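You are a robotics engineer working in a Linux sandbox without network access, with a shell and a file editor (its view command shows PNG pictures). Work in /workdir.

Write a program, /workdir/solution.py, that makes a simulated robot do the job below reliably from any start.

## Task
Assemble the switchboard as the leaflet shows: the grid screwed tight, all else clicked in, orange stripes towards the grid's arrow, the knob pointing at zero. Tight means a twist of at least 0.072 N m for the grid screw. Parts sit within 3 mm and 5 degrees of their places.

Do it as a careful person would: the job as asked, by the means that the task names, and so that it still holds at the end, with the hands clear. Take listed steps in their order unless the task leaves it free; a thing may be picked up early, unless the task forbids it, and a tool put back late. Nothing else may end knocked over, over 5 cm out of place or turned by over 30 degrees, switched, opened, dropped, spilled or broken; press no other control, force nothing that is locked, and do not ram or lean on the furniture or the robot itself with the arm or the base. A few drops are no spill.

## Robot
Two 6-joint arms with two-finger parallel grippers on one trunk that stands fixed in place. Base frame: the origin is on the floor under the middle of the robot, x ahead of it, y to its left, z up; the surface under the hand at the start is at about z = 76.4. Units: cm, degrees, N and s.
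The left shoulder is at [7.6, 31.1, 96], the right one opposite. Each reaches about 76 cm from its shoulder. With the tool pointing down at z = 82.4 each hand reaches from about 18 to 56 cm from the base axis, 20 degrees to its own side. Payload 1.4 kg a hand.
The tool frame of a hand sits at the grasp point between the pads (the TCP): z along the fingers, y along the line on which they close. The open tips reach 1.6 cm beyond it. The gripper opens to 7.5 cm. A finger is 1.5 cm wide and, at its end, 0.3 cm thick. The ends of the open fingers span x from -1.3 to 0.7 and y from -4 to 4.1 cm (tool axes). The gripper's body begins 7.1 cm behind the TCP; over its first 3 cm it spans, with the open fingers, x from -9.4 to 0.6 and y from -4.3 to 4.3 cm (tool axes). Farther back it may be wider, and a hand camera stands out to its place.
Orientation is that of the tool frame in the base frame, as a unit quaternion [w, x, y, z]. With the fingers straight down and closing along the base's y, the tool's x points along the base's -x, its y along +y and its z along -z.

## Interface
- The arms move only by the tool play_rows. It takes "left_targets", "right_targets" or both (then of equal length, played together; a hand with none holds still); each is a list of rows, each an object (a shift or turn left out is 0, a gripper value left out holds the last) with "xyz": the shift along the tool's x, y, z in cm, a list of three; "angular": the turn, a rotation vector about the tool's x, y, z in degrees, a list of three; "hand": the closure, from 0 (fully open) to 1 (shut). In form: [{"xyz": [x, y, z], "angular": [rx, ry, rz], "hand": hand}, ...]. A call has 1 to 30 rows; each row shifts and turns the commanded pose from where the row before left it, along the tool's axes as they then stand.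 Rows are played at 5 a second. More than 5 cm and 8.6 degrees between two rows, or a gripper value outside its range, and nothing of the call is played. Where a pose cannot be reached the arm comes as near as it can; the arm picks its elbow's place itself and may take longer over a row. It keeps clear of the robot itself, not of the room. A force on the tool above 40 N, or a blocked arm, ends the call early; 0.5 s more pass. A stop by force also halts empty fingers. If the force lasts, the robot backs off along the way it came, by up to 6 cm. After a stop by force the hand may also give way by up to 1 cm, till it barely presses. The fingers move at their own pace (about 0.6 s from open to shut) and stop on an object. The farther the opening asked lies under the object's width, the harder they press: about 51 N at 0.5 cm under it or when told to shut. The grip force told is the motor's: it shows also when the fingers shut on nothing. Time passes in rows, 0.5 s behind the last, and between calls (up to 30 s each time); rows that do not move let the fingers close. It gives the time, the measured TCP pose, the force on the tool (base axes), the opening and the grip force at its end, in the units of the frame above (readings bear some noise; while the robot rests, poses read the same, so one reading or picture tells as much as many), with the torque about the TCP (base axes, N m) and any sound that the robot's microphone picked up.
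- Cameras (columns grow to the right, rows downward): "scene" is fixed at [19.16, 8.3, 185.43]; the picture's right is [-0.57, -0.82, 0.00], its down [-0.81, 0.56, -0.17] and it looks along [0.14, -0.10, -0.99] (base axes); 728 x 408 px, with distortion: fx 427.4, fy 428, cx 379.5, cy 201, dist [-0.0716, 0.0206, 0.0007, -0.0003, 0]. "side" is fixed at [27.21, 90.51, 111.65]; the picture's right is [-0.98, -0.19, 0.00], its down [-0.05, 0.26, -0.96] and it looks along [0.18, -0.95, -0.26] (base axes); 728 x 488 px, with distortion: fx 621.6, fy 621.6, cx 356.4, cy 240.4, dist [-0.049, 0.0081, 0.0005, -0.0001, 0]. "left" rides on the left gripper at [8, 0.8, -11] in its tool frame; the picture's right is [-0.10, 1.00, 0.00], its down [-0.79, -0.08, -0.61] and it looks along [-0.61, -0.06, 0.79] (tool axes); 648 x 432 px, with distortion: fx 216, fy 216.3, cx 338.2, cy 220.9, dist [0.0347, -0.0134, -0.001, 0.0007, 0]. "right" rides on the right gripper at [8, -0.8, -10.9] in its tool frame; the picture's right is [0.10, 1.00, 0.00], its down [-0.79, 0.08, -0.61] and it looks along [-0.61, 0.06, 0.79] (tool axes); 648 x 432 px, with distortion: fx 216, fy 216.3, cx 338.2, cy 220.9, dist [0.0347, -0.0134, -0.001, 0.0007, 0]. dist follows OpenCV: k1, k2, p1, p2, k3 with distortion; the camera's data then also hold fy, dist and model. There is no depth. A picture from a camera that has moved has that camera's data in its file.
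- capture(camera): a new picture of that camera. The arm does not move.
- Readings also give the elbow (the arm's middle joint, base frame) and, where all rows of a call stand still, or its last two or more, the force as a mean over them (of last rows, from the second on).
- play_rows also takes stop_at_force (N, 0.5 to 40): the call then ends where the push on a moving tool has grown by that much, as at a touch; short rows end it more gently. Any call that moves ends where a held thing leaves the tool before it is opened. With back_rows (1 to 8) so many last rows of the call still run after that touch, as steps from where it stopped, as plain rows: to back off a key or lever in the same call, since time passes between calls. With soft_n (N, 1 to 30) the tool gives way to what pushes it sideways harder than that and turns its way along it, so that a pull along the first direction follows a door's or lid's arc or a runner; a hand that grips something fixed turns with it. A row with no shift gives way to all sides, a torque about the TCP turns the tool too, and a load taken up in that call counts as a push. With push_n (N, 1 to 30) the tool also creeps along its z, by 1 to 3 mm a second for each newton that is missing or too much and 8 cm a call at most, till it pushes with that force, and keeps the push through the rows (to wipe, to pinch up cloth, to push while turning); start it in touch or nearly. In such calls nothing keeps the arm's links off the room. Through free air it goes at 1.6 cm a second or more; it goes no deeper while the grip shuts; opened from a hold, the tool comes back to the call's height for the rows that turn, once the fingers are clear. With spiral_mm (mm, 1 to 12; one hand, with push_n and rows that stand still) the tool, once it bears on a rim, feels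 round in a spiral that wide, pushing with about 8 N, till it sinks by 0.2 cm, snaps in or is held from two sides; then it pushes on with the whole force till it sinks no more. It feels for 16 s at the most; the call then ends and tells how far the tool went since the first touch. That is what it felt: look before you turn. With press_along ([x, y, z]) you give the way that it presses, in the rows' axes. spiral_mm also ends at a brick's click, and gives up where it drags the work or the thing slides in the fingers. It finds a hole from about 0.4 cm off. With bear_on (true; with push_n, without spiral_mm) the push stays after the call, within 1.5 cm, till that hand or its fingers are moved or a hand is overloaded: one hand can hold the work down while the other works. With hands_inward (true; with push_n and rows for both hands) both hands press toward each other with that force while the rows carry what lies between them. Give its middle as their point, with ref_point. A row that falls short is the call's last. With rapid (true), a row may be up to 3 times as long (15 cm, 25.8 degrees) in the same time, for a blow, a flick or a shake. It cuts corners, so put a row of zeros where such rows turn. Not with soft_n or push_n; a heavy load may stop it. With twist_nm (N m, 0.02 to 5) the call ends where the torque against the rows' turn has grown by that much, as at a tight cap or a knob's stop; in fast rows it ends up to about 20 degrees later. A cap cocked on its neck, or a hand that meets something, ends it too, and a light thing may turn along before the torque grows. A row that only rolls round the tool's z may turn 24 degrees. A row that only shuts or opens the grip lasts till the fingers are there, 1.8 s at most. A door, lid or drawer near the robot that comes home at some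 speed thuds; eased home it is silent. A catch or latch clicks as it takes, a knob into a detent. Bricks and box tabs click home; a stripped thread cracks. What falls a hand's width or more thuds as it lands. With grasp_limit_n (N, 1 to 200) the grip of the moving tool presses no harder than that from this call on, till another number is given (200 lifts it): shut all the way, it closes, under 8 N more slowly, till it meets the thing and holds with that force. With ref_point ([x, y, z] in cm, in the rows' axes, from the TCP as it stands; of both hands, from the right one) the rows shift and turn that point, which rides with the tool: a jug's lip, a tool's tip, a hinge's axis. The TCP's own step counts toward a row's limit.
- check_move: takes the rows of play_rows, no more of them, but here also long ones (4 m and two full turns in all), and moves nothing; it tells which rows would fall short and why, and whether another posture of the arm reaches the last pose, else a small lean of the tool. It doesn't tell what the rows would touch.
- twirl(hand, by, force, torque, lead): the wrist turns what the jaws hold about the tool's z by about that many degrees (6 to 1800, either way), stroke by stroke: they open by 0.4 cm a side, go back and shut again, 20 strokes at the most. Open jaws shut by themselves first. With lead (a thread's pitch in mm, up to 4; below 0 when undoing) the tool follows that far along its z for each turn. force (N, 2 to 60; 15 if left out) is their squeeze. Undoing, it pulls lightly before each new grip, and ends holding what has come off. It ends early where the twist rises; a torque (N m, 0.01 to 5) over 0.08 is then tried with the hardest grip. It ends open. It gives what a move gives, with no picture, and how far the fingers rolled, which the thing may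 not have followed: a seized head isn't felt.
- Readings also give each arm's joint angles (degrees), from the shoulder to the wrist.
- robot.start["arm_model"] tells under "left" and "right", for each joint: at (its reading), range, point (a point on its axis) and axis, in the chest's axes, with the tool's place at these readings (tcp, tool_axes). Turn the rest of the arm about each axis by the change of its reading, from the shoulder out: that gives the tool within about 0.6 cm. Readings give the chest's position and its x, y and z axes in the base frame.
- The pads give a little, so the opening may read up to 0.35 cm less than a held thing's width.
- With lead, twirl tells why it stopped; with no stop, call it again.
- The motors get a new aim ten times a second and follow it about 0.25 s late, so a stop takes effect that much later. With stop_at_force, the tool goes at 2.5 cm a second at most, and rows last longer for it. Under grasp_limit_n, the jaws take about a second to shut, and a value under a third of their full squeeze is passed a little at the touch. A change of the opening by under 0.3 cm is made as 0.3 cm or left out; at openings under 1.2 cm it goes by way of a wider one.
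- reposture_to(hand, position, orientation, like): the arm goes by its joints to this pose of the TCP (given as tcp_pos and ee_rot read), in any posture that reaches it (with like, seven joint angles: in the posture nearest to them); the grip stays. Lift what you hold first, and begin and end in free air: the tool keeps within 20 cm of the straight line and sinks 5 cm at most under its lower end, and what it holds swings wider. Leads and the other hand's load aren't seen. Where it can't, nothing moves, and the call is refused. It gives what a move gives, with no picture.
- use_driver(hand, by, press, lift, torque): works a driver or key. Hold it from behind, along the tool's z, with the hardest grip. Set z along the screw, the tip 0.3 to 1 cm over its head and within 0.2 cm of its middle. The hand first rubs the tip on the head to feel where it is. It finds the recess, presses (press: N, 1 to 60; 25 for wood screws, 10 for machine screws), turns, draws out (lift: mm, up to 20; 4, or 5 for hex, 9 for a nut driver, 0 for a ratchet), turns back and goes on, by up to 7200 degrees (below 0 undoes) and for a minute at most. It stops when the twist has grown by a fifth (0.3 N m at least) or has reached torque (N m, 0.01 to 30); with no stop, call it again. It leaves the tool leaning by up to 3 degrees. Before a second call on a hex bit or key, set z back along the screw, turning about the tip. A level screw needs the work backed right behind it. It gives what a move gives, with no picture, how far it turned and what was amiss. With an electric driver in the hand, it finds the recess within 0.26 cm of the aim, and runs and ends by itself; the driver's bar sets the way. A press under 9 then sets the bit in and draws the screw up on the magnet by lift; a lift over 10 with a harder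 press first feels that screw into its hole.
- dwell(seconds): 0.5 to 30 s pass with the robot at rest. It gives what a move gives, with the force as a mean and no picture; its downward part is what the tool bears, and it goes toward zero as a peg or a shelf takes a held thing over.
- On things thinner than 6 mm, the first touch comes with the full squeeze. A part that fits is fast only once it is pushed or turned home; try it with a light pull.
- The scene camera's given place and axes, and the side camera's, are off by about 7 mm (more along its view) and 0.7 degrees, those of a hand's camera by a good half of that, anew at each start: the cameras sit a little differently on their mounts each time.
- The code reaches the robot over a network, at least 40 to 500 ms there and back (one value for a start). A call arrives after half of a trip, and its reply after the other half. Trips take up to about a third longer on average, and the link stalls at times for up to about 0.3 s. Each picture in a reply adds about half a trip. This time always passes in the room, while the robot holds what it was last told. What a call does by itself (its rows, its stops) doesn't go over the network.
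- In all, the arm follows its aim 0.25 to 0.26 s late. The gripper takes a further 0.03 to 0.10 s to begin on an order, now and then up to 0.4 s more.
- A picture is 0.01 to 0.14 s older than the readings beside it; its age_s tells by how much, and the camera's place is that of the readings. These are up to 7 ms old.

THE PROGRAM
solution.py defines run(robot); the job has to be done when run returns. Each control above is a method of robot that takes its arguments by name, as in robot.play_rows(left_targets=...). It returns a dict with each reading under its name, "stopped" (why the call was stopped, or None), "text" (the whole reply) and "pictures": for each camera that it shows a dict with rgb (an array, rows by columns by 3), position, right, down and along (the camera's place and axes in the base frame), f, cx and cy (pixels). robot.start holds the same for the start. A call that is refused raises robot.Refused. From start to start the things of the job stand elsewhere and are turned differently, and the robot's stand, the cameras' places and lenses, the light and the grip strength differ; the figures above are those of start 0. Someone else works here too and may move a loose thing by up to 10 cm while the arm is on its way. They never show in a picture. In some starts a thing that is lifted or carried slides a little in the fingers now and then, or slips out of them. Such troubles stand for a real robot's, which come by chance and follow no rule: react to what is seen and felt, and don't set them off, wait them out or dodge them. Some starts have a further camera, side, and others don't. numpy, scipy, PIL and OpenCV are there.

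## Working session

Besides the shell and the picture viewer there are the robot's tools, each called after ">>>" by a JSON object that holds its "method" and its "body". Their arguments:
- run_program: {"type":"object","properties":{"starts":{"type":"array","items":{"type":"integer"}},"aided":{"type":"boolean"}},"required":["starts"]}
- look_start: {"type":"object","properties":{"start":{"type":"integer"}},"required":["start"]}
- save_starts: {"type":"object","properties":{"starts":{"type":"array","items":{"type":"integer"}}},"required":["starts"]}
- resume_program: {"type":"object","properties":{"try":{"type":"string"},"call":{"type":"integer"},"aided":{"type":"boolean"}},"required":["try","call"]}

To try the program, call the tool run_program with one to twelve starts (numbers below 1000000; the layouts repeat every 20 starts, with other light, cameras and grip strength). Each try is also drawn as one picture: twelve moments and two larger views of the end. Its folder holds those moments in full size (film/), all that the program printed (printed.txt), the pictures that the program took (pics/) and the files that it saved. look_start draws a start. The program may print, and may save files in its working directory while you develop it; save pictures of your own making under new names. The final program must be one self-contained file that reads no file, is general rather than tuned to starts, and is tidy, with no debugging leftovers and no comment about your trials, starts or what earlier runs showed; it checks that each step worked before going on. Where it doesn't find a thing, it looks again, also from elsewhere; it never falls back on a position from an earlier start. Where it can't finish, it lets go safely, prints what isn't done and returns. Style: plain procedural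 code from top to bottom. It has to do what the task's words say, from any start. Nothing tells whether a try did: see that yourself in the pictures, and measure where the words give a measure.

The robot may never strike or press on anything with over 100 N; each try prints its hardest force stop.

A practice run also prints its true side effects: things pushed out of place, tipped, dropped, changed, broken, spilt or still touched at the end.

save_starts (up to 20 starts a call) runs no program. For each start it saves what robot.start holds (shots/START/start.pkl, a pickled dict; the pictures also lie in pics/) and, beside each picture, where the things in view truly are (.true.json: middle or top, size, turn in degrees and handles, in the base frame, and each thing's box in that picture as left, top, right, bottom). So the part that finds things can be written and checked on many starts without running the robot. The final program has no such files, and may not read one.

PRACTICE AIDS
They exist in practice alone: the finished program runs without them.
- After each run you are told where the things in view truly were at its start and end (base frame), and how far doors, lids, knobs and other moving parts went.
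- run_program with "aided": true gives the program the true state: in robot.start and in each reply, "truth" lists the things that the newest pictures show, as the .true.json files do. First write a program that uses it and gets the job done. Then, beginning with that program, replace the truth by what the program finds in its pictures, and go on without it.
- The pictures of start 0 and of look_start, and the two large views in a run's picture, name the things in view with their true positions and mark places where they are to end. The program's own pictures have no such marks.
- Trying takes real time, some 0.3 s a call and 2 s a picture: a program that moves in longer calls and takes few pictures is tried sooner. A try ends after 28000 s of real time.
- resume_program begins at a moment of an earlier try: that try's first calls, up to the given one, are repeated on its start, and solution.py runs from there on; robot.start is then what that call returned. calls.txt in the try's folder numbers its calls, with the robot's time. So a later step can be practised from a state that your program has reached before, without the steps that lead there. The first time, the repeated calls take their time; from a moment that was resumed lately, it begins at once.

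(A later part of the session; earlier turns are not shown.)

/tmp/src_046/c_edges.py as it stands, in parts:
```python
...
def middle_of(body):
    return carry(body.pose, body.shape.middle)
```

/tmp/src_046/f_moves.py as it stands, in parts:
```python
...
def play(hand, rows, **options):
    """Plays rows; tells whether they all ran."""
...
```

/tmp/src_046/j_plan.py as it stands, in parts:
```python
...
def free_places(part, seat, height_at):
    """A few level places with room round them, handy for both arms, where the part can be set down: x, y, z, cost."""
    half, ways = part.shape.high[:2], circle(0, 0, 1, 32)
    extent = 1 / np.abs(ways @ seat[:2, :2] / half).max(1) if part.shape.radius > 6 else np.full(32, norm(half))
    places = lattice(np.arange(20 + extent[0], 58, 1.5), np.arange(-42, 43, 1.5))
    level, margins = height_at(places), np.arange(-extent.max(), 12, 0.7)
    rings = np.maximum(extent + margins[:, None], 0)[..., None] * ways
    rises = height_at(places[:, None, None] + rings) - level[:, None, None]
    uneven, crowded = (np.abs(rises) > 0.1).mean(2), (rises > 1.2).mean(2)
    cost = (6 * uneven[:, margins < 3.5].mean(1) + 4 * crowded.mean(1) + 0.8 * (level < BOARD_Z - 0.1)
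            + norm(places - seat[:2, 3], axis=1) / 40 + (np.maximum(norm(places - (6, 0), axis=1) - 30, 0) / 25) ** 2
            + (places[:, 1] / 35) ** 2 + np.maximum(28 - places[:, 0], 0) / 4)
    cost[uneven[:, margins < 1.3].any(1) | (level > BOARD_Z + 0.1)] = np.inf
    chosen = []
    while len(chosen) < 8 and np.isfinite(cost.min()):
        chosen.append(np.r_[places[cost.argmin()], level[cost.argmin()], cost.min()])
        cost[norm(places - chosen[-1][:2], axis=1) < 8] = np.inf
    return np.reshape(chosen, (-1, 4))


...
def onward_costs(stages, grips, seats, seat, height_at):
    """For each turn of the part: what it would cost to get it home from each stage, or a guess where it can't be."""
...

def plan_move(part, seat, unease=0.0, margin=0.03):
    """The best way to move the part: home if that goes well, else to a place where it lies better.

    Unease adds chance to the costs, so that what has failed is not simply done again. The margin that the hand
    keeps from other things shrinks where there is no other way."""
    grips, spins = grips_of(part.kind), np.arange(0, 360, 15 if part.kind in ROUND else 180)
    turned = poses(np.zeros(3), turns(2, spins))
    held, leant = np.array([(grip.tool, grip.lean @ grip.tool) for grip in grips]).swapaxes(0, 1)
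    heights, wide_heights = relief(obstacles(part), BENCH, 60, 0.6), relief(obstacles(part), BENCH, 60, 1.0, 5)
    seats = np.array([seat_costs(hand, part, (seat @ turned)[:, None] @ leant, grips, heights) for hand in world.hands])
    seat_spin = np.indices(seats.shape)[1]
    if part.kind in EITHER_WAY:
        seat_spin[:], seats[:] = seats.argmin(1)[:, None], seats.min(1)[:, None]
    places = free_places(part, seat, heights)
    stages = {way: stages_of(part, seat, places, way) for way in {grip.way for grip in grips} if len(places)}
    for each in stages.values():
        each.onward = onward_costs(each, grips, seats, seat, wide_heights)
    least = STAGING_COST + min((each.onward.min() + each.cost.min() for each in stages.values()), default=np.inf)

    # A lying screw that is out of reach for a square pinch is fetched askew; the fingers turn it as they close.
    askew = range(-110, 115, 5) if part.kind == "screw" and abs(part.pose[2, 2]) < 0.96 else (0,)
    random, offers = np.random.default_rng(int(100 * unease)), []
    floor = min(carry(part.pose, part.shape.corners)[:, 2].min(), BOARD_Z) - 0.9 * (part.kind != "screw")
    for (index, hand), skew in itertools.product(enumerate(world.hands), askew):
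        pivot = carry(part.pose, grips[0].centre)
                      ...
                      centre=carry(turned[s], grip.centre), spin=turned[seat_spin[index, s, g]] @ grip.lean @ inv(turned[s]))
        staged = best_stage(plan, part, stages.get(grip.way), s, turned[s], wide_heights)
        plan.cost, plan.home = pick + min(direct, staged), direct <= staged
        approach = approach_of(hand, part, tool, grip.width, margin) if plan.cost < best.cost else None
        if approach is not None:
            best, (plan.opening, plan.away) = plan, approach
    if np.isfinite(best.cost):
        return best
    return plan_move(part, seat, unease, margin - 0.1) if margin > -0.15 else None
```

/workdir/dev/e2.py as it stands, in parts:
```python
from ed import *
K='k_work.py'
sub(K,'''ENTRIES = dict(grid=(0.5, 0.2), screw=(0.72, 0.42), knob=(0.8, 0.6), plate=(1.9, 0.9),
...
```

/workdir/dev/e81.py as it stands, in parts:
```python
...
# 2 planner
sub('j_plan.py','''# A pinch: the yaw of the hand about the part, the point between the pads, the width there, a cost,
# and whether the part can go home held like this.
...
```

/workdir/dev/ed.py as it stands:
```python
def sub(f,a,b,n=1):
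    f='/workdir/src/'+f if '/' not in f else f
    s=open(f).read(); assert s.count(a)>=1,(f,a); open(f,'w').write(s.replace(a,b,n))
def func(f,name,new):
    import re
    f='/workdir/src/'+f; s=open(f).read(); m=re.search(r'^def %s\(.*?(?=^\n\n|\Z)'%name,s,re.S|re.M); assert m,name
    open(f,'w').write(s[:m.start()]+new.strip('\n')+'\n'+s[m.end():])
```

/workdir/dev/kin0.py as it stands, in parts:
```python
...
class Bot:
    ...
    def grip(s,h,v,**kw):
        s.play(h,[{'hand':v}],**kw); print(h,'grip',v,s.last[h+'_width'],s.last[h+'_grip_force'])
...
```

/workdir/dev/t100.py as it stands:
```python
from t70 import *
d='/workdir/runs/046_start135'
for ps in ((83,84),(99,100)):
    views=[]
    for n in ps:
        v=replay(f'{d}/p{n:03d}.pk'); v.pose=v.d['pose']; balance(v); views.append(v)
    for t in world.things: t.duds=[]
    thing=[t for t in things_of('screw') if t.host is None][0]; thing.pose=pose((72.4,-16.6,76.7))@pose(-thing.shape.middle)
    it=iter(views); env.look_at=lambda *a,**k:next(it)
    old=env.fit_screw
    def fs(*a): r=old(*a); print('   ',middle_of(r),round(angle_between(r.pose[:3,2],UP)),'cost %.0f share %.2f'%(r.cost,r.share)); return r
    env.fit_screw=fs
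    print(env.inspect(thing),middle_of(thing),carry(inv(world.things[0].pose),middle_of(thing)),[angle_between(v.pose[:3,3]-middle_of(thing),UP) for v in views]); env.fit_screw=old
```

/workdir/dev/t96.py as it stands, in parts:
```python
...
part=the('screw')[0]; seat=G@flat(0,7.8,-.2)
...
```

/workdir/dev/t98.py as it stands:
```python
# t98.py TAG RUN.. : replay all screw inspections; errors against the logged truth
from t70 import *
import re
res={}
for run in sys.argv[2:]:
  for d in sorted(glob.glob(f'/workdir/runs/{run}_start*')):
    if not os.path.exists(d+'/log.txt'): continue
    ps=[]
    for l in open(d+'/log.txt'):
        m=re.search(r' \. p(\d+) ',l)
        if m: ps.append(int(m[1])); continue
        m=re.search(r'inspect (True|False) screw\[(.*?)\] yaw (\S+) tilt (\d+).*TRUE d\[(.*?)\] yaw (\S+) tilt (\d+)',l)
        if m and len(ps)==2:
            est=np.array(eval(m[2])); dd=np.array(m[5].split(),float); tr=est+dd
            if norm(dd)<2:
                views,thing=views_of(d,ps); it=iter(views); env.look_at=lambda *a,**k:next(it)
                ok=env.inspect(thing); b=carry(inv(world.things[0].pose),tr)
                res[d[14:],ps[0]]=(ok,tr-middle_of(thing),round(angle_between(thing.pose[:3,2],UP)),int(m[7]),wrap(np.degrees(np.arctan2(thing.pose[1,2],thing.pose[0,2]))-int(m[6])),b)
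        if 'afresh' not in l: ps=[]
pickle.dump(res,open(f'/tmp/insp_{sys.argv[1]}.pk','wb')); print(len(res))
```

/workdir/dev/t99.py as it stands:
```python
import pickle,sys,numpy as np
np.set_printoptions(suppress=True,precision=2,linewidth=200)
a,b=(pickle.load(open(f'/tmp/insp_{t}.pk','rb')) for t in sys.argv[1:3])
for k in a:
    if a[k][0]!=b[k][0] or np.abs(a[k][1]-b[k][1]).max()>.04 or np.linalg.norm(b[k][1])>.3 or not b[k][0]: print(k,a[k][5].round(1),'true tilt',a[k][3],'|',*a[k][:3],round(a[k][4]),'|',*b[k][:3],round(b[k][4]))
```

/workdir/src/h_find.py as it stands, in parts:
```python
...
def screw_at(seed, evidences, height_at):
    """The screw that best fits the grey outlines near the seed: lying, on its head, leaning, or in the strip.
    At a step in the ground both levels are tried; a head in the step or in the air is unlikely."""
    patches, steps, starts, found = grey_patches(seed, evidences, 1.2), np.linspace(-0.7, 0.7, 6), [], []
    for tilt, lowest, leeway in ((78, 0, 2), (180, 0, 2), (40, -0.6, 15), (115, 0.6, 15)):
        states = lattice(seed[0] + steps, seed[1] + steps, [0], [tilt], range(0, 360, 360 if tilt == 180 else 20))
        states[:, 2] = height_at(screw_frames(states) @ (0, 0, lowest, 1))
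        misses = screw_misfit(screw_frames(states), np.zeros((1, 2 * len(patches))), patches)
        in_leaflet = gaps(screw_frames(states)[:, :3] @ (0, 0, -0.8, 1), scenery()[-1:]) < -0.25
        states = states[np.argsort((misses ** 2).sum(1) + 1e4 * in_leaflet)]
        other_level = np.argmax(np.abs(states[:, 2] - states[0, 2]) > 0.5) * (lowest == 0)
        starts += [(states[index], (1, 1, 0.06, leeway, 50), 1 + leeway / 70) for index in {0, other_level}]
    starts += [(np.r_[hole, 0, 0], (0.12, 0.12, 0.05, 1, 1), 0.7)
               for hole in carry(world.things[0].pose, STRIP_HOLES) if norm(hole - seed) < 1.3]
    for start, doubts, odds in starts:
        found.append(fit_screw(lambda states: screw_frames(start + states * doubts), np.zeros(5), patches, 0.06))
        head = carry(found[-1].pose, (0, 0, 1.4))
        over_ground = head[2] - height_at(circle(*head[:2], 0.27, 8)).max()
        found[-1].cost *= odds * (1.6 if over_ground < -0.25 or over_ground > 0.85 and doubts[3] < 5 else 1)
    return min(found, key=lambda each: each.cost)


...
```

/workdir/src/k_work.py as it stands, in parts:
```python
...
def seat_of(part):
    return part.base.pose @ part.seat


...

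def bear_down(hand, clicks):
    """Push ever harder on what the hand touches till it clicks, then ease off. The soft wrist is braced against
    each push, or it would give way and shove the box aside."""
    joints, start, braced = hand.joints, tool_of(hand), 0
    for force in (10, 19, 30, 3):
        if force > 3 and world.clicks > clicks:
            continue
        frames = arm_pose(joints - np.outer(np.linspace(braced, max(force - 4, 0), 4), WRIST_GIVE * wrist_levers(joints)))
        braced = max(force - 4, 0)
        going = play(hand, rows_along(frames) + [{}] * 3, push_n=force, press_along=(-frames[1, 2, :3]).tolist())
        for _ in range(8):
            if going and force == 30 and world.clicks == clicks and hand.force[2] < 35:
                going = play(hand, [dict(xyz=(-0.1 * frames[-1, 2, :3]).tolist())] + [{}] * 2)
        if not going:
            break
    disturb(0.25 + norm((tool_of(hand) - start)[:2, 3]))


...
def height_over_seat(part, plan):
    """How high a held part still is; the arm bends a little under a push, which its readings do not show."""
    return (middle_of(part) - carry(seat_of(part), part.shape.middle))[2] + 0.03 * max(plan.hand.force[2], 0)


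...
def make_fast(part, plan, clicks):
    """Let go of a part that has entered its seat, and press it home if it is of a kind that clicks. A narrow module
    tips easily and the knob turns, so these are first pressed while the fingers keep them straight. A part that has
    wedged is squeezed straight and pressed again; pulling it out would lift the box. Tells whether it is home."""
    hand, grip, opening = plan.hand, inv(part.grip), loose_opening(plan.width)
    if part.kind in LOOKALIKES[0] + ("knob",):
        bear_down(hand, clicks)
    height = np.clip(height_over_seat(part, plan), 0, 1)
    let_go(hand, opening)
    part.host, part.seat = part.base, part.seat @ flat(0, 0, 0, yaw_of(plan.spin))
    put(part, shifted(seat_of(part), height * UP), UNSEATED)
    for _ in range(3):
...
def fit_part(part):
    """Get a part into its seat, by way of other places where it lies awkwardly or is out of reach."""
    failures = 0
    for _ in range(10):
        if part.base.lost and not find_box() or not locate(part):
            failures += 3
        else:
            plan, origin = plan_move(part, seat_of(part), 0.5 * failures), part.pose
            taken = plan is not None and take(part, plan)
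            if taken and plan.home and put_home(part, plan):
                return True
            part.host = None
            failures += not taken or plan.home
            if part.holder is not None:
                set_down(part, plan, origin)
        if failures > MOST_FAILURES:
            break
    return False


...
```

```bash
cd /workdir/dev; python3 - <<'E'
from ed import *
sub('h_find.py','''(1, 1, 0.06, leeway, 50), 1 + leeway / 70) for index in {0, other_level}]''','''(1, 1, 0.06, leeway, 50), 1 + leeway / 70, 2 if lowest else 0.85) for index in {0, other_level}]''')
sub('h_find.py','''(0.12, 0.12, 0.05, 1, 1), 0.7)''','''(0.12, 0.12, 0.05, 1, 1), 0.7, 2)''')
sub('h_find.py','for start, doubts, odds in starts:','for start, doubts, odds, highest in starts:')
sub('h_find.py','(1.6 if over_ground < -0.25 or over_ground > 0.85 and doubts[3] < 5 else 1)','(1 if -0.25 < over_ground < highest else 1.6)')
E
python3 t100.py 0 0 | grep True;  python3 t98.py new 046 044 040 036; python3 t99.py old new;  python3 t99.py new new | grep -v "^('04[46]"
```

```text
True [ 72.01 -16.64  77.54] [16.86 -4.41  0.29] [np.float64(23.75285229779911), np.float64(24.409834956764723)]
True [ 72.02 -16.63  77.53] [16.85 -4.53  0.31] [np.float64(24.577832419071672), np.float64(24.439219805226895)]
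137
('046_start130', 46) [ 16.7 -14.    0.4] true tilt 78 | True [-0.12 -0.3   0.1 ] 79 144 | True [-0.12 -0.3   0.1 ] 79 144
('046_start132', 52) [18.2 -0.2 -0.5] true tilt 78 | True [-0.12 -0.35  0.11] 77 -11 | True [-0.12 -0.35  0.11] 77 -11
('046_start135', 57) [ 13.  -13.6   0.4] true tilt 78 | True [-0.05 -0.28  0.1 ] 76 39 | True [-0.05 -0.28  0.1 ] 76 39
('046_start135', 81) [16.6 -4.6  0.4] true tilt 78 | False [-0.6  -0.36  0.94] 78 147 | False [-0.6  -0.36  0.94] 78 147
('046_start135', 85) [16.7 -4.5  0.4] true tilt 78 | False [-0.47 -0.06  0.9 ] 77 143 | False [-0.47 -0.06  0.9 ] 77 143
('046_start135', 101) [16.7 -4.6  0.4] true tilt 78 | False [-0.5  -0.03  0.91] 77 145 | False [-0.5  -0.03  0.91] 77 145
('046_start139', 48) [ 18.8 -10.5  -0.5] true tilt 78 | True [-0.04 -0.33  0.17] 79 139 | True [-0.04 -0.33  0.17] 79 139
('040_start11', 46) [15.9 -6.4  0.4] true tilt 78 | False [1.72 6.02 0.02] 80 -22 | False [1.72 6.02 0.02] 80 -22
('040_start16', 47) [ 12.9 -13.6   0.4] true tilt 78 | True [-0.28 -0.16  0.15] 75 40 | True [-0.28 -0.16  0.15] 75 40
('040_start16', 55) [ 4.1 11.8  0.3] true tilt 78 | True [ 0.09 -0.33  0.09] 77 38 | True [ 0.09 -0.33  0.09] 77 38
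('036_start1', 44) [18.  -3.6 -0.5] true tilt 78 | True [-0.15 -0.31 -0.07] 75 164 | True [-0.15 -0.31 -0.07] 75 164
('036_start15', 33) [17.  -4.5  0.3] true tilt 78 | True [-0.69 -0.32  0.49] 62 138 | True [-0.69 -0.32  0.49] 62 138
('036_start15', 38) [-14.1  16.3   0.4] true tilt 78 | True [-0.49 -0.   -0.35] 177 -126 | True [-0.49 -0.   -0.35] 177 -126
('036_start9', 89) [17.3 -6.3 -0.1] true tilt 30 | True [-0.59 -0.34 -0.01] 50 164 | True [-0.59 -0.34 -0.01] 50 164
('036_start9', 93) [17.3 -6.4 -0.1] true tilt 30 | False [-0.05  0.18  0.05] 33 85 | False [-0.05  0.18  0.05] 33 85
('036_start9', 97) [18.1 -6.9 -0.6] true tilt 78 | True [-0.57 -0.09 -0.02] 76 -138 | True [-0.57 -0.09 -0.02] 76 -138
('036_start9', 99) [18.1 -6.9 -0.6] true tilt 78 | True [-0.57 -0.11 -0.02] 78 -140 | True [-0.57 -0.11 -0.02] 78 -140
('036_start9', 101) [18.2 -6.9 -0.6] true tilt 78 | True [-0.51 -0.13 -0.08] 78 -138 | True [-0.51 -0.13 -0.08] 78 -138
('036_start9', 103) [17.9 -6.9 -0.6] true tilt 78 | True [-0.79 -0.19 -0.07] 75 -139 | True [-0.79 -0.19 -0.07] 75 -139
```

```bash
cd /workdir/dev; python3 - <<'E'
from ed import *
sub('k_work.py','''    tips easily and the knob turns, so these are first pressed while the fingers keep them straight. A part that has
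    wedged is squeezed straight and pressed again; pulling it out would lift the box. Tells whether it is home."""''',
'''    tips easily and the knob turns, so these are first pressed while the fingers keep them straight. A screw first
    rights itself in a light grip. A part that has wedged is squeezed straight and pressed again; pulling it out
    would lift the box. Tells whether it is home."""''')
sub('k_work.py','''        bear_down(hand, clicks)
    height = np.clip(height_over_seat(part, plan), 0, 1)
''','''        bear_down(hand, clicks)
    if part.kind == "screw":
        play(hand, [dict(hand=1)] * 4, grasp_limit_n=3)
    height = np.clip(height_over_seat(part, plan), 0, 1)
''')
sub('k_work.py','''    failures = 0
    for _ in range(10):''','''    failures = 0
    for attempt in range(11):''')
sub('k_work.py','plan_move(part, seat_of(part), 0.5 * failures)','plan_move(part, seat_of(part), 0.5 * failures, max(attempt - failures - 1, 0))')
sub('j_plan.py','''def plan_move(part, seat, unease=0.0, margin=0.03):''','''def plan_move(part, seat, unease=0.0, haste=0.0, margin=0.03):''')
sub('j_plan.py','''    Unease adds chance to the costs, so that what has failed is not simply done again. The margin that the hand
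    keeps from other things shrinks where there is no other way."""''','''    Unease adds chance to the costs, so that what has failed is not simply done again, and haste adds to the cost
    of setting the part down. The margin that the hand keeps from other things shrinks where there is no other way."""''')
sub('j_plan.py','''        each.onward = onward_costs(each, grips, seats, seat, wide_heights)''','''        each.onward = onward_costs(each, grips, seats, seat, wide_heights) + 0.7 * haste''')
sub('j_plan.py','plan_move(part, seat, unease, margin - 0.1)','plan_move(part, seat, unease, haste, margin - 0.1)')
sub('j_plan.py','''            + (places[:, 1] / 35) ** 2 + np.maximum(28 - places[:, 0], 0) / 4)''','''            + (places[:, 1] / 35) ** 2 + np.maximum(28 - places[:, 0], 0) / 4
            + 3 * (norm(places - middle_of(part)[:2], axis=1) < 5) * (part.kind == "screw"))''')
E
cat t96.py; time python3 t96.py
```

```text
from t23 import *
true_world(12); box,grid=the('box')[0],the('grid')[0]; G=box.pose@flat(0,0,3.1); grid.pose=G
part=the('screw')[0]; seat=G@flat(0,7.8,-.2)
print(world.things[0].pose[:3,3],middle_of(part),part.pose[:3,2])
for k in range(3):
    p=plan_move(part,seat); T=part.pose@p.grip
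    print(p.hand.name,p.home,'%.1f'%p.cost,angle_between(T[:3,2],-UP),carry(p.hold,p.centre),p.away,p.opening)
    if p.home: break
    part.pose=p.rest; print(' rest',middle_of(part),part.pose[:3,2],p.floor)
[45.3 -4.6 77.3] [61.5 -6.1 77.7] [ 0.3  -0.93  0.22]
left False 9.2 49.12025213779526 [0.52 0.   1.42] [0.  0.  3.5] 1.7000000000000002
 rest [32.57  9.   77.63] [-0.49 -0.85  0.21] 77.2997772693634
left False 6.5 2.0000000032817074 [ 0.4  -0.    1.22] [0.  0.  3.5] 1.7000000000000002
 rest [32.57 15.   77.63] [-0.49 -0.85  0.21] 77.2997772693634
right True 3.3 46.00000000011065 [0.33 0.   1.42] [0.  0.  3.5] 2.4000000000000004
real	0m12.886s
user	0m12.493s
sys	0m0.332s
```

```bash
cd /workdir; cat dev/env.py | head -30; cat src/a_base.py src/b_models.py
```

```text
import os
os.environ.setdefault('OPENBLAS_NUM_THREADS','1')
import glob as _g
for _f in sorted(_g.glob('/workdir/src/*.py')): exec(compile(open(_f).read(),_f,'exec'))
import pickle, json, time, sys, glob
def quat(q): return Rotation.from_quat([q[1],q[2],q[3],q[0]]).as_matrix()
def draw(view,bodies,others=(),s=2,fit=True,gamma=0.75):
    im=(255*(np.clip(view.rgb[...,::-1],0,255)/255)**gamma).astype('u1'); im=cv2.resize(im,None,fx=s,fy=s,interpolation=cv2.INTER_CUBIC)
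    m=edge_points(view,list(bodies),list(others),2.5)
    if len(m.body):
        l,sp,ac=place_marks(view,list(bodies),m)
        st,pk,ex=edge_responses(view,sp,ac,m.step,2)
        ok=((np.abs(ex)<0.9)&pk&(st>0.35)).any(1)
        for p,o in zip(sp,ok):
            cv2.circle(im,tuple(int(v) for v in ((p+0.5)*s-0.5)*16),int(10 if s<4 else 16),(0,255,0) if o else (255,0,255),-1,cv2.LINE_AA,4)
    return im
def tile(ims,cols,out='/workdir/v/t.png'):
    H=max(i.shape[0] for i in ims);W=max(i.shape[1] for i in ims)
    ims=[np.pad(i,((0,H-i.shape[0]),(0,W-i.shape[1]),(0,0))) for i in ims]
    while len(ims)%cols: ims.append(np.zeros_like(ims[0]))
    cv2.imwrite(out,np.vstack([np.hstack(ims[i:i+cols]) for i in range(0,len(ims),cols)]))
def label(im,t):
    im=np.ascontiguousarray(im); cv2.putText(im,t,(4,16),0,0.5,(0,0,0),3,cv2.LINE_AA); cv2.putText(im,t,(4,16),0,0.5,(0,255,255),1,cv2.LINE_AA); return im
NAMES={'surface box':'box','module grid':'grid','grid screw':'screw','rocker switch module':'rocker','red indicator module':'indicator','black fuse module':'fuse','three-pin module':'socket','fan regulator module':'regulator','regulator knob':'knob','face plate':'plate','switchboard kit board':'board'}
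def truth_bodies(truth):
    out=[]
    for t in truth:
        k=NAMES.get(t['name'])
        if not k: continue
        sh=SHAPES[k]; c=np.array(t['centre'],float)
import functools
import itertools
from types import SimpleNamespace as Record

import cv2
import numpy as np
from scipy.optimize import linear_sum_assignment
from scipy.spatial import ConvexHull
from scipy.spatial.transform import Rotation

cv2.setNumThreads(1)
inv = np.linalg.inv
norm = np.linalg.norm
UP = np.array([0.0, 0.0, 1.0])


# ---------------------------------------------------------------- poses (cm and degrees)

def turn(vector):
    """Rotation matrix of a rotation vector."""
    return cv2.Rodrigues(np.radians(np.asarray(vector, float)))[0]


def turn_vector(matrix):
    return np.degrees(Rotation.from_matrix(matrix[:3, :3]).as_rotvec())


def pose(place=(0, 0, 0), axes=np.eye(3)):
    result = np.eye(4)
    result[:3, :3], result[:3, 3] = axes, place
    return result


def flat(x, y, z, yaw=0.0):
    return pose((x, y, z), turn((0, 0, yaw)))


def yaw_of(frame):
    return np.degrees(np.arctan2(frame[1, 0], frame[0, 0]))


def carry(frame, points):
    return np.asarray(points) @ frame[:3, :3].T + frame[:3, 3]


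def shifted(frame, shift):
    return pose(frame[:3, 3] + shift, frame[:3, :3])


def nudged(frame, twist, pivot=None):
    """The frame shifted by twist[:3] and turned by twist[3:] about the pivot, both in outer axes."""
    pivot = frame[:3, 3] if pivot is None else pivot
    spin = turn(twist[3:])
    return pose(pivot + twist[:3] + spin @ (frame[:3, 3] - pivot), spin @ frame[:3, :3])


def twist_between(a, b, point=(0, 0, 0)):
    """Shift of a point that rides on the frame, and the turn, that lead from a to b."""
    return np.r_[carry(b, point) - carry(a, point), turn_vector(b[:3, :3] @ a[:3, :3].T)]


def unit(vector):
    return vector / (norm(vector, axis=-1, keepdims=True) + 1e-12)


def angle_between(a, b):
    return np.degrees(np.arccos(np.clip(unit(np.asarray(a, float)) @ unit(np.asarray(b, float)), -1, 1)))


def turn_onto(a, b):
    """The shortest turn that brings one direction onto another."""
    return turn(unit(np.cross(a, b)) * angle_between(a, b))


def wrap(angle, period=360.0):
    return (angle + period / 2) % period - period / 2


# ---------------------------------------------------------------- solids made of convex pieces

# Colour from above in white light; how far its hue may stray; how much brighter and darker it may look (log units).
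PAINTS = dict(cloth=(167, 152, 155, 0.016, 0.2, 0.6), wood=(132, 108, 78, 0.04, 0.3, 0.6),
              white=(190, 190, 188, 0.018, 0.55, 0.3), grey=(146, 149, 152, 0.018, 0.17, 0.25),
              black=(60, 61, 63, 0.025, 0.25, 0.45), slate=(84, 85, 88, 0.025, 0.2, 0.4),
              orange=(195, 105, 65, 0.18, 0.3, 0.4),
              red=(155, 55, 52, 0.35, 0.4, 0.5), gold=(178, 155, 104, 0.025, 0.2, 0.25),
              brass=(120, 88, 25, 0.2, 0.4, 0.5), yellow=(175, 140, 50, 0.15, 0.3, 0.4),
              steel=(105, 104, 103, 0.03, 0.45, 0.5), hole=(50, 50, 50, 0.035, 0.4, 0.8),
              paper=(150, 150, 143, 0.03, 0.3, 0.6), leaf=(150, 142, 118, 0.05, 0.2, 0.4),
              other=(100, 100, 100, 9, 9, 9))
PAINT = {name: index for index, name in enumerate(PAINTS)}
COLOURS, LEEWAYS = np.log(np.array(list(PAINTS.values()))[:, :3] + 6), np.array(list(PAINTS.values()))[:, 3:]


def piece(points, paint):
    """The convex hull of the points: its corners, face planes, edges and the faces beside each edge."""
    points = np.asarray(points, float)
    hull = ConvexHull(points)
    planes, face = np.unique(hull.equations.round(5) + 0.0, axis=0, return_inverse=True)
    edges, beside = [], []
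    for a, neighbours in enumerate(hull.neighbors):
        for k, b in enumerate(neighbours):
            if a < b and face[a] != face[b]:
                start, end = points[np.delete(hull.simplices[a], k)]
                stops = np.linspace(start, end, 2 + int(norm(end - start) / 3))
                edges += list(zip(stops[:-1], stops[1:]))
                beside += [planes[[face[a], face[b]], :3]] * (len(stops) - 1)
    return Record(corners=points[hull.vertices], planes=planes, edges=np.array(edges), beside=np.array(beside),
                  paint=PAINT[paint])


def prism(outline, z0, z1, paint):
    return piece([(x, y, z) for x, y in outline for z in (z0, z1)], paint)


def block(x0, x1, y0, y1, z0, z1, paint):
    return prism(list(itertools.product((x0, x1), (y0, y1))), z0, z1, paint)


def slab(half_x, half_y, z0, z1, paint):
    return block(-half_x, half_x, -half_y, half_y, z0, z1, paint)


def circle(x, y, radius, count=16):
    angles = np.arange(count) * 2 * np.pi / count
    radius = radius * (1 + (np.pi / count) ** 2 / 3)
    return np.c_[x + radius * np.cos(angles), y + radius * np.sin(angles)]


def disc(x, y, radius, z0, z1, paint, count=16):
    return prism(circle(x, y, radius, count), z0, z1, paint)


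def rounded_bar(x0, x1, half_y, sign, inner_y, radius, z0, z1, paint):
    """The short side of a frame, with its two outer corners rounded."""
    arc = np.radians([0, 30, 60, 90])
    outline = [(x0, inner_y), (x1, inner_y)]
    for end, way in ((x0, -1), (x1, 1)):
        outline += [(end + way * radius * (np.cos(a) - 1), half_y + radius * (np.sin(a) - 1)) for a in arc]
    return prism([(x, sign * y) for x, y in outline], z0, z1, paint)


def solid(*pieces):
    corners = np.vstack([p.corners for p in pieces])
    low, high = corners.min(0), corners.max(0)
    counts = [len(p.planes) for p in pieces]
    return Record(pieces=pieces, corners=corners, low=low, high=high, middle=(low + high) / 2,
                  radius=norm(high - low) / 2, planes=np.vstack([p.planes for p in pieces]).astype(np.float32),
                  first=np.cumsum([0] + counts[:-1]), owner=np.repeat(np.arange(len(pieces)), counts),
                  paints=np.array([p.paint for p in pieces]), edges=np.vstack([p.edges for p in pieces]),
                  beside=np.vstack([p.beside for p in pieces]))


def cast(bodies, eye, rays):
    """What each ray from the eye meets first: depth, index of the body, paint and surface normal."""
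    if len(rays) > 30000:
        batches = [cast(bodies, eye, batch) for batch in np.array_split(rays, len(rays) // 15000)]
        return tuple(map(np.concatenate, zip(*batches)))
    depth, which = np.full(len(rays), np.inf), np.full(len(rays), -1)
    paint, normal = np.full(len(rays), PAINT["other"]), np.tile(UP, (len(rays), 1))
    for index, body in enumerate(bodies):
        shape, axes = body.shape, body.pose[:3, :3]
        origin, local = (eye - body.pose[:3, 3]) @ axes, rays @ axes + 1e-9
        a, b = (shape.low - origin) / local, (shape.high - origin) / local
        near, far = np.minimum(a, b).max(1), np.maximum(a, b).min(1)
        some = np.flatnonzero((near <= far) & (far > 0) & (near < depth))
        if not len(some):
            continue
        slope = shape.planes[:, :3] @ local[some].T.astype(np.float32) + np.float32(1e-12)
        reach = -(shape.planes[:, :3] @ origin + shape.planes[:, 3]).astype(np.float32)[:, None] / slope
        entries = np.where(slope < 0, reach, -np.inf)
        enter = np.maximum.reduceat(entries, shape.first)
        leave = np.minimum.reduceat(np.where(slope < 0, np.inf, reach), shape.first)
        enter[(enter > leave) | (enter <= 0)] = np.inf
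        met, nearest = enter.argmin(0), enter.min(0)
        hit = nearest < depth[some]
        plane = np.where(shape.owner[:, None] == met[hit], entries[:, hit], -np.inf).argmax(0)
        some = some[hit]
        depth[some], which[some], paint[some] = nearest[hit], index, shape.paints[met[hit]]
        normal[some] = shape.planes[plane, :3] @ axes.T
    return depth, which, paint, normal


# ---------------------------------------------------------------- the kit
# Each part's frame has its origin in the middle of its underside, x towards the arrow and z up.

TABLE_Z, BOARD_Z = 76.4, 77.3
D = dict(bx=7.75, by=9.35, bz=3.6, bw=0.35, bf=0.3, bl=0.6, blz=3.1, py=7.8, pr=0.65, pz=3.1, pz0=1.6, ph=0.26,
         gx=7.3, gy=8.9, gt=0.52, hx=0.65, hy=5.0, hz=1.28, r0=1.86, r1=5.94, sy=6.4, dv=0.1, pitch=2.6, gh=0.335, gpy=7.8, a0=6.38, a1=7.15, ay=0.75,
         mbx=2.05, mby=0.1, mbz=1.43, mz=2.7, mx=2.3, my=1.24, mwy=2.55,
         plx=8.11, ply=9.72, pt=1.7, pr0=1.49, pr1=6.26, pwy=6.6, phx=0.7, phy=5.95, pth=0.43, pz2=2.62,
         rx=2.0, ry=1.1, rz1=3.27, rz0=2.7, ox0=1.2, ox1=1.8, oy=0.75, ot=0.05,
         ix=1.2, iy=0.76, iz=3.07, fx=1.52, fy=0.76, fz=3.12, s0=1.05, s0r=0.37, s1x=-0.88, s1y=0.98, s1r=0.26,
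         shr=0.3, shz=3.6, sx0=1.68, sx1=2.15, sy0=0.7, sy1=2.22, kr=1.35, kz=1.4, k0=0.2, k1=1.16, kw=0.11,
         cr=0.4, cz=1.2, cs=0.17, ct=1.6, st0=12.3, st1=14.75, sty0=-11.0, sty1=-3.0, stz=0.55, bdx=17, bdy=38)


def box_shape():
    w, X, Y, Z = D['bw'], D['bx'], D['by'], D['bz']
    pieces = [slab(7.5, 9.1, 0, D['bf'], "white")]
    for s in (-1, 1):
        pieces += [rounded_bar(-X, X, Y, s, Y - w, w, 0, Z, "white"),
                   block(s * (X - w), s * X, w - Y, Y - w, 0, Z, "white"),
                   block(s * (X - w - D['bl']), s * (X - w), w - Y, Y - w, 0, D['blz'], "white"),
                   disc(0, s * D['py'], D['pr'], D['pz0'], D['pz'], "brass"), disc(0, s * D['py'], D['ph'], D['pz'], D['pz'] + 0.01, "hole")]
    return solid(*pieces)


def grid_shape():
    t, r0, r1, sy, py, h, X, Y = D['gt'], D['r0'], D['r1'], D['sy'], D['gpy'], D['gh'], D['gx'], D['gy']
    pieces = [slab(r0, sy, 0, t, "black"), slab(D['hx'], D['hy'], t, D['hz'], "black"),
              prism([(D['a0'], D['ay']), (D['a0'], -D['ay']), (D['a1'], 0)], t, t + 0.02, "white")]
    for s in (-1, 1):
        pieces += [rounded_bar(-X, X, Y, s, py + h, 0.4, 0, t, "black"),
                   block(s * r1, s * X, -sy, sy, 0, t, "black"),
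                   block(-X, X, s * sy, s * (py - h), 0, t, "black"),
                   block(h, X, s * (py - h), s * (py + h), 0, t, "black"),
                   block(-X, -h, s * (py - h), s * (py + h), 0, t, "black")]
    for row, y in ((1, -1.5), (1, -0.5), (1, 0.5), (1, 1.5), (-1, -0.5), (-1, 0.5)):
        pieces.append(block(row * r0, row * r1, y * D['pitch'] - D['dv'], y * D['pitch'] + D['dv'], 0, t, "black"))
    return solid(*pieces)


def plate_shape():
    t, r0, r1, wy, X, Y = D['pt'], D['pr0'], D['pr1'], D['pwy'], D['plx'], D['ply']
    u = t - D['pth']
    pieces = [slab(r0, wy, u, t, "gold"), slab(D['phx'], D['phy'], t, D['pz2'], "gold")]
    for s in (-1, 1):
        pieces += [rounded_bar(-X, X, Y, s, 9.0, 0.7, 0, t, "gold"),
                   block(s * 7.8, s * X, -9, 9, 0, t, "gold"),
                   block(s * r1, s * 7.8, -wy, wy, u, t, "gold"), block(-7.8, 7.8, s * wy, s * 9, u, t, "gold")]
    return solid(*pieces)


def module_shape(half_y, paint, *details):
    return solid(slab(D['mbx'], half_y - D['mby'], 0, D['mbz'], "slate"), slab(D['mx'], half_y, D['mbz'], D['mz'], paint), *details)


def make_shapes():
    z = D['mz']
    top = lambda x: D['rz0'] + (D['rz1'] - D['rz0']) * (x + D['rx']) / (2 * D['rx'])
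    return dict(
        table=solid(block(-60, 150, -150, 150, -5, 0, "cloth")),
        board=solid(slab(D['bdx'], D['bdy'], -0.9, 0, "wood"), block(D['st0'], D['st1'], D['sty0'], D['sty1'], 0, D['stz'], "wood"),
                    *[block(2, 14, y - 0.4, y + 0.4, 0, 0.8, "wood") for y in (16.5, 32.5)]),
        box=box_shape(), grid=grid_shape(), plate=plate_shape(),
        rocker=module_shape(D['my'], "white", piece([(x, y, h) for y in (-D['ry'], D['ry']) for x in (-D['rx'], D['rx']) for h in (z - 0.2, top(x))], "white"),
                            piece([(x, y, top(x) + d) for y in (-D['oy'], D['oy']) for x in (D['ox0'], D['ox1']) for d in (0, D['ot'])], "orange")),
        indicator=module_shape(D['my'], "white", slab(D['ix'], D['iy'], z, D['iz'], "red")),
        fuse=module_shape(D['my'], "black", slab(D['fx'], D['fy'], z, D['fz'], "slate")),
        socket=module_shape(D['mwy'], "white", disc(D['s0'], 0, D['s0r'], z, z + 0.01, "hole"), *[disc(D['s1x'], s * D['s1y'], D['s1r'], z, z + 0.01, "hole") for s in (-1, 1)]),
        regulator=module_shape(D['mwy'], "grey", disc(0, 0, D['shr'], z, D['shz'], "grey"), *[block(D['sx0'], D['sx1'], s * D['sy0'], s * D['sy1'], z, z + 0.03, "orange") for s in (-1, 1)]),
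        knob=solid(piece([(x, y, h) for radius, h in ((1.35, 0), (1.35, 1.36), (1.19, 1.57)) for x, y in circle(0, 0, radius, 24)], "black"),
                   block(0.2, 1.16, -0.11, 0.11, 1.57, 1.58, "white")),
        driver=solid(*[piece([(x, y, 1.55 + z) for y, radius in ends for x, z in circle(0, 0, radius, 10)], paint)
                       for paint, *ends in (("yellow", (10.1, 1.2), (8.4, 1.6)), ("black", (8.4, 1.6), (4.8, 1.6), (2.3, 1.2)),
                                            ("yellow", (2.3, 1.2), (0.1, 1.1)), ("steel", (0.1, 0.26), (-8.8, 0.26)),
                                            ("black", (-8.8, 0.26), (-10.0, 0.26)))]),
        screw=solid(disc(0, 0, D['cr'], D['cz'], D['ct'], "steel"), disc(0, 0, D['cs'], 0, D['cz'], "steel")),
    )


SHAPES = make_shapes()
DRIVER_WITH_BERTH = solid(*SHAPES["driver"].pieces, piece([(x, y, 1.55 + z) for y, radius in ((0.1, 0.55), (-10.8, 1.1))
                                                           for x, z in circle(0, 0, radius, 8)], "other"))
STRIP_HOLES = np.array([(13.5, -4.8, 0), (13.5, -9.2, 0)])

# From the board: the leaflet that leans behind it, the floor before the table, and the clutter to either side.
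SURROUNDINGS = solid(piece([(x, y, z) for x, z in ((19.45, -0.9), (32, 26), (45, -0.9)) for y in (-21.2, 21.2)], "paper"),
                     piece([(x, y, z) for x, z in ((21.5, -0.9), (34, 26), (45, -0.9)) for y in (-25, 25)], "other"),
                     block(-200, -27.6, -200, 200, -2, -0.7, "other"), block(32, 200, -200, 200, -2, -0.7, "other"),
                     *[block(-28, 45, s * y, s * 200, -0.9, z, "other") for s in (-1, 1) for y, z in ((47, 5), (60, 17))])


# ---------------------------------------------------------------- the hand, in the tool's frame

FINGER_OUTLINE = np.array([(-3.6, 0, -2.78), (-2.88, 0, -1.6), (-1.74, 0, 0.17), (-1.05, 0, 0.94), (-0.44, 0, 1.61),
                           (0.58, 0.01, 1.62), (0.79, 0.19, 1.36), (0.81, 0.66, -1.4), (0.85, 1.87, -4.35)])


def finger_shape(side):
    tip = [(0.79, 0, 1.36), (0.6, 0, 1.62), (0.75, 0.18, 1.45), (-0.44, 0, 1.62), (-0.44, 0.18, 1.5), (-1.74, 0, 0.17)]
    waist = [(0.82, 0, -1.4), (0.82, 0.66, -1.4), (-2.75, 0, -1.4), (-2.75, 0.66, -1.4)]
    heel = [(x, y, z) for x in (0.9, -5.8) for y in (0, 2.75) for z in (-6.3, -7.9)]
    return solid(*[piece(np.multiply(points, (1, side, 1)), "black") for points in (tip + waist, waist + heel)])


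FINGERS = [finger_shape(1), finger_shape(-1)]
PALM = solid(block(-9.6, 1.0, -5.0, 5.0, -9.5, -6.0, "black"), disc(-4.4, 0, 3.1, -20, -9.5, "black"))
LINK = solid(disc(0, 0, 6.0, -5, 30, "other", 8))
```

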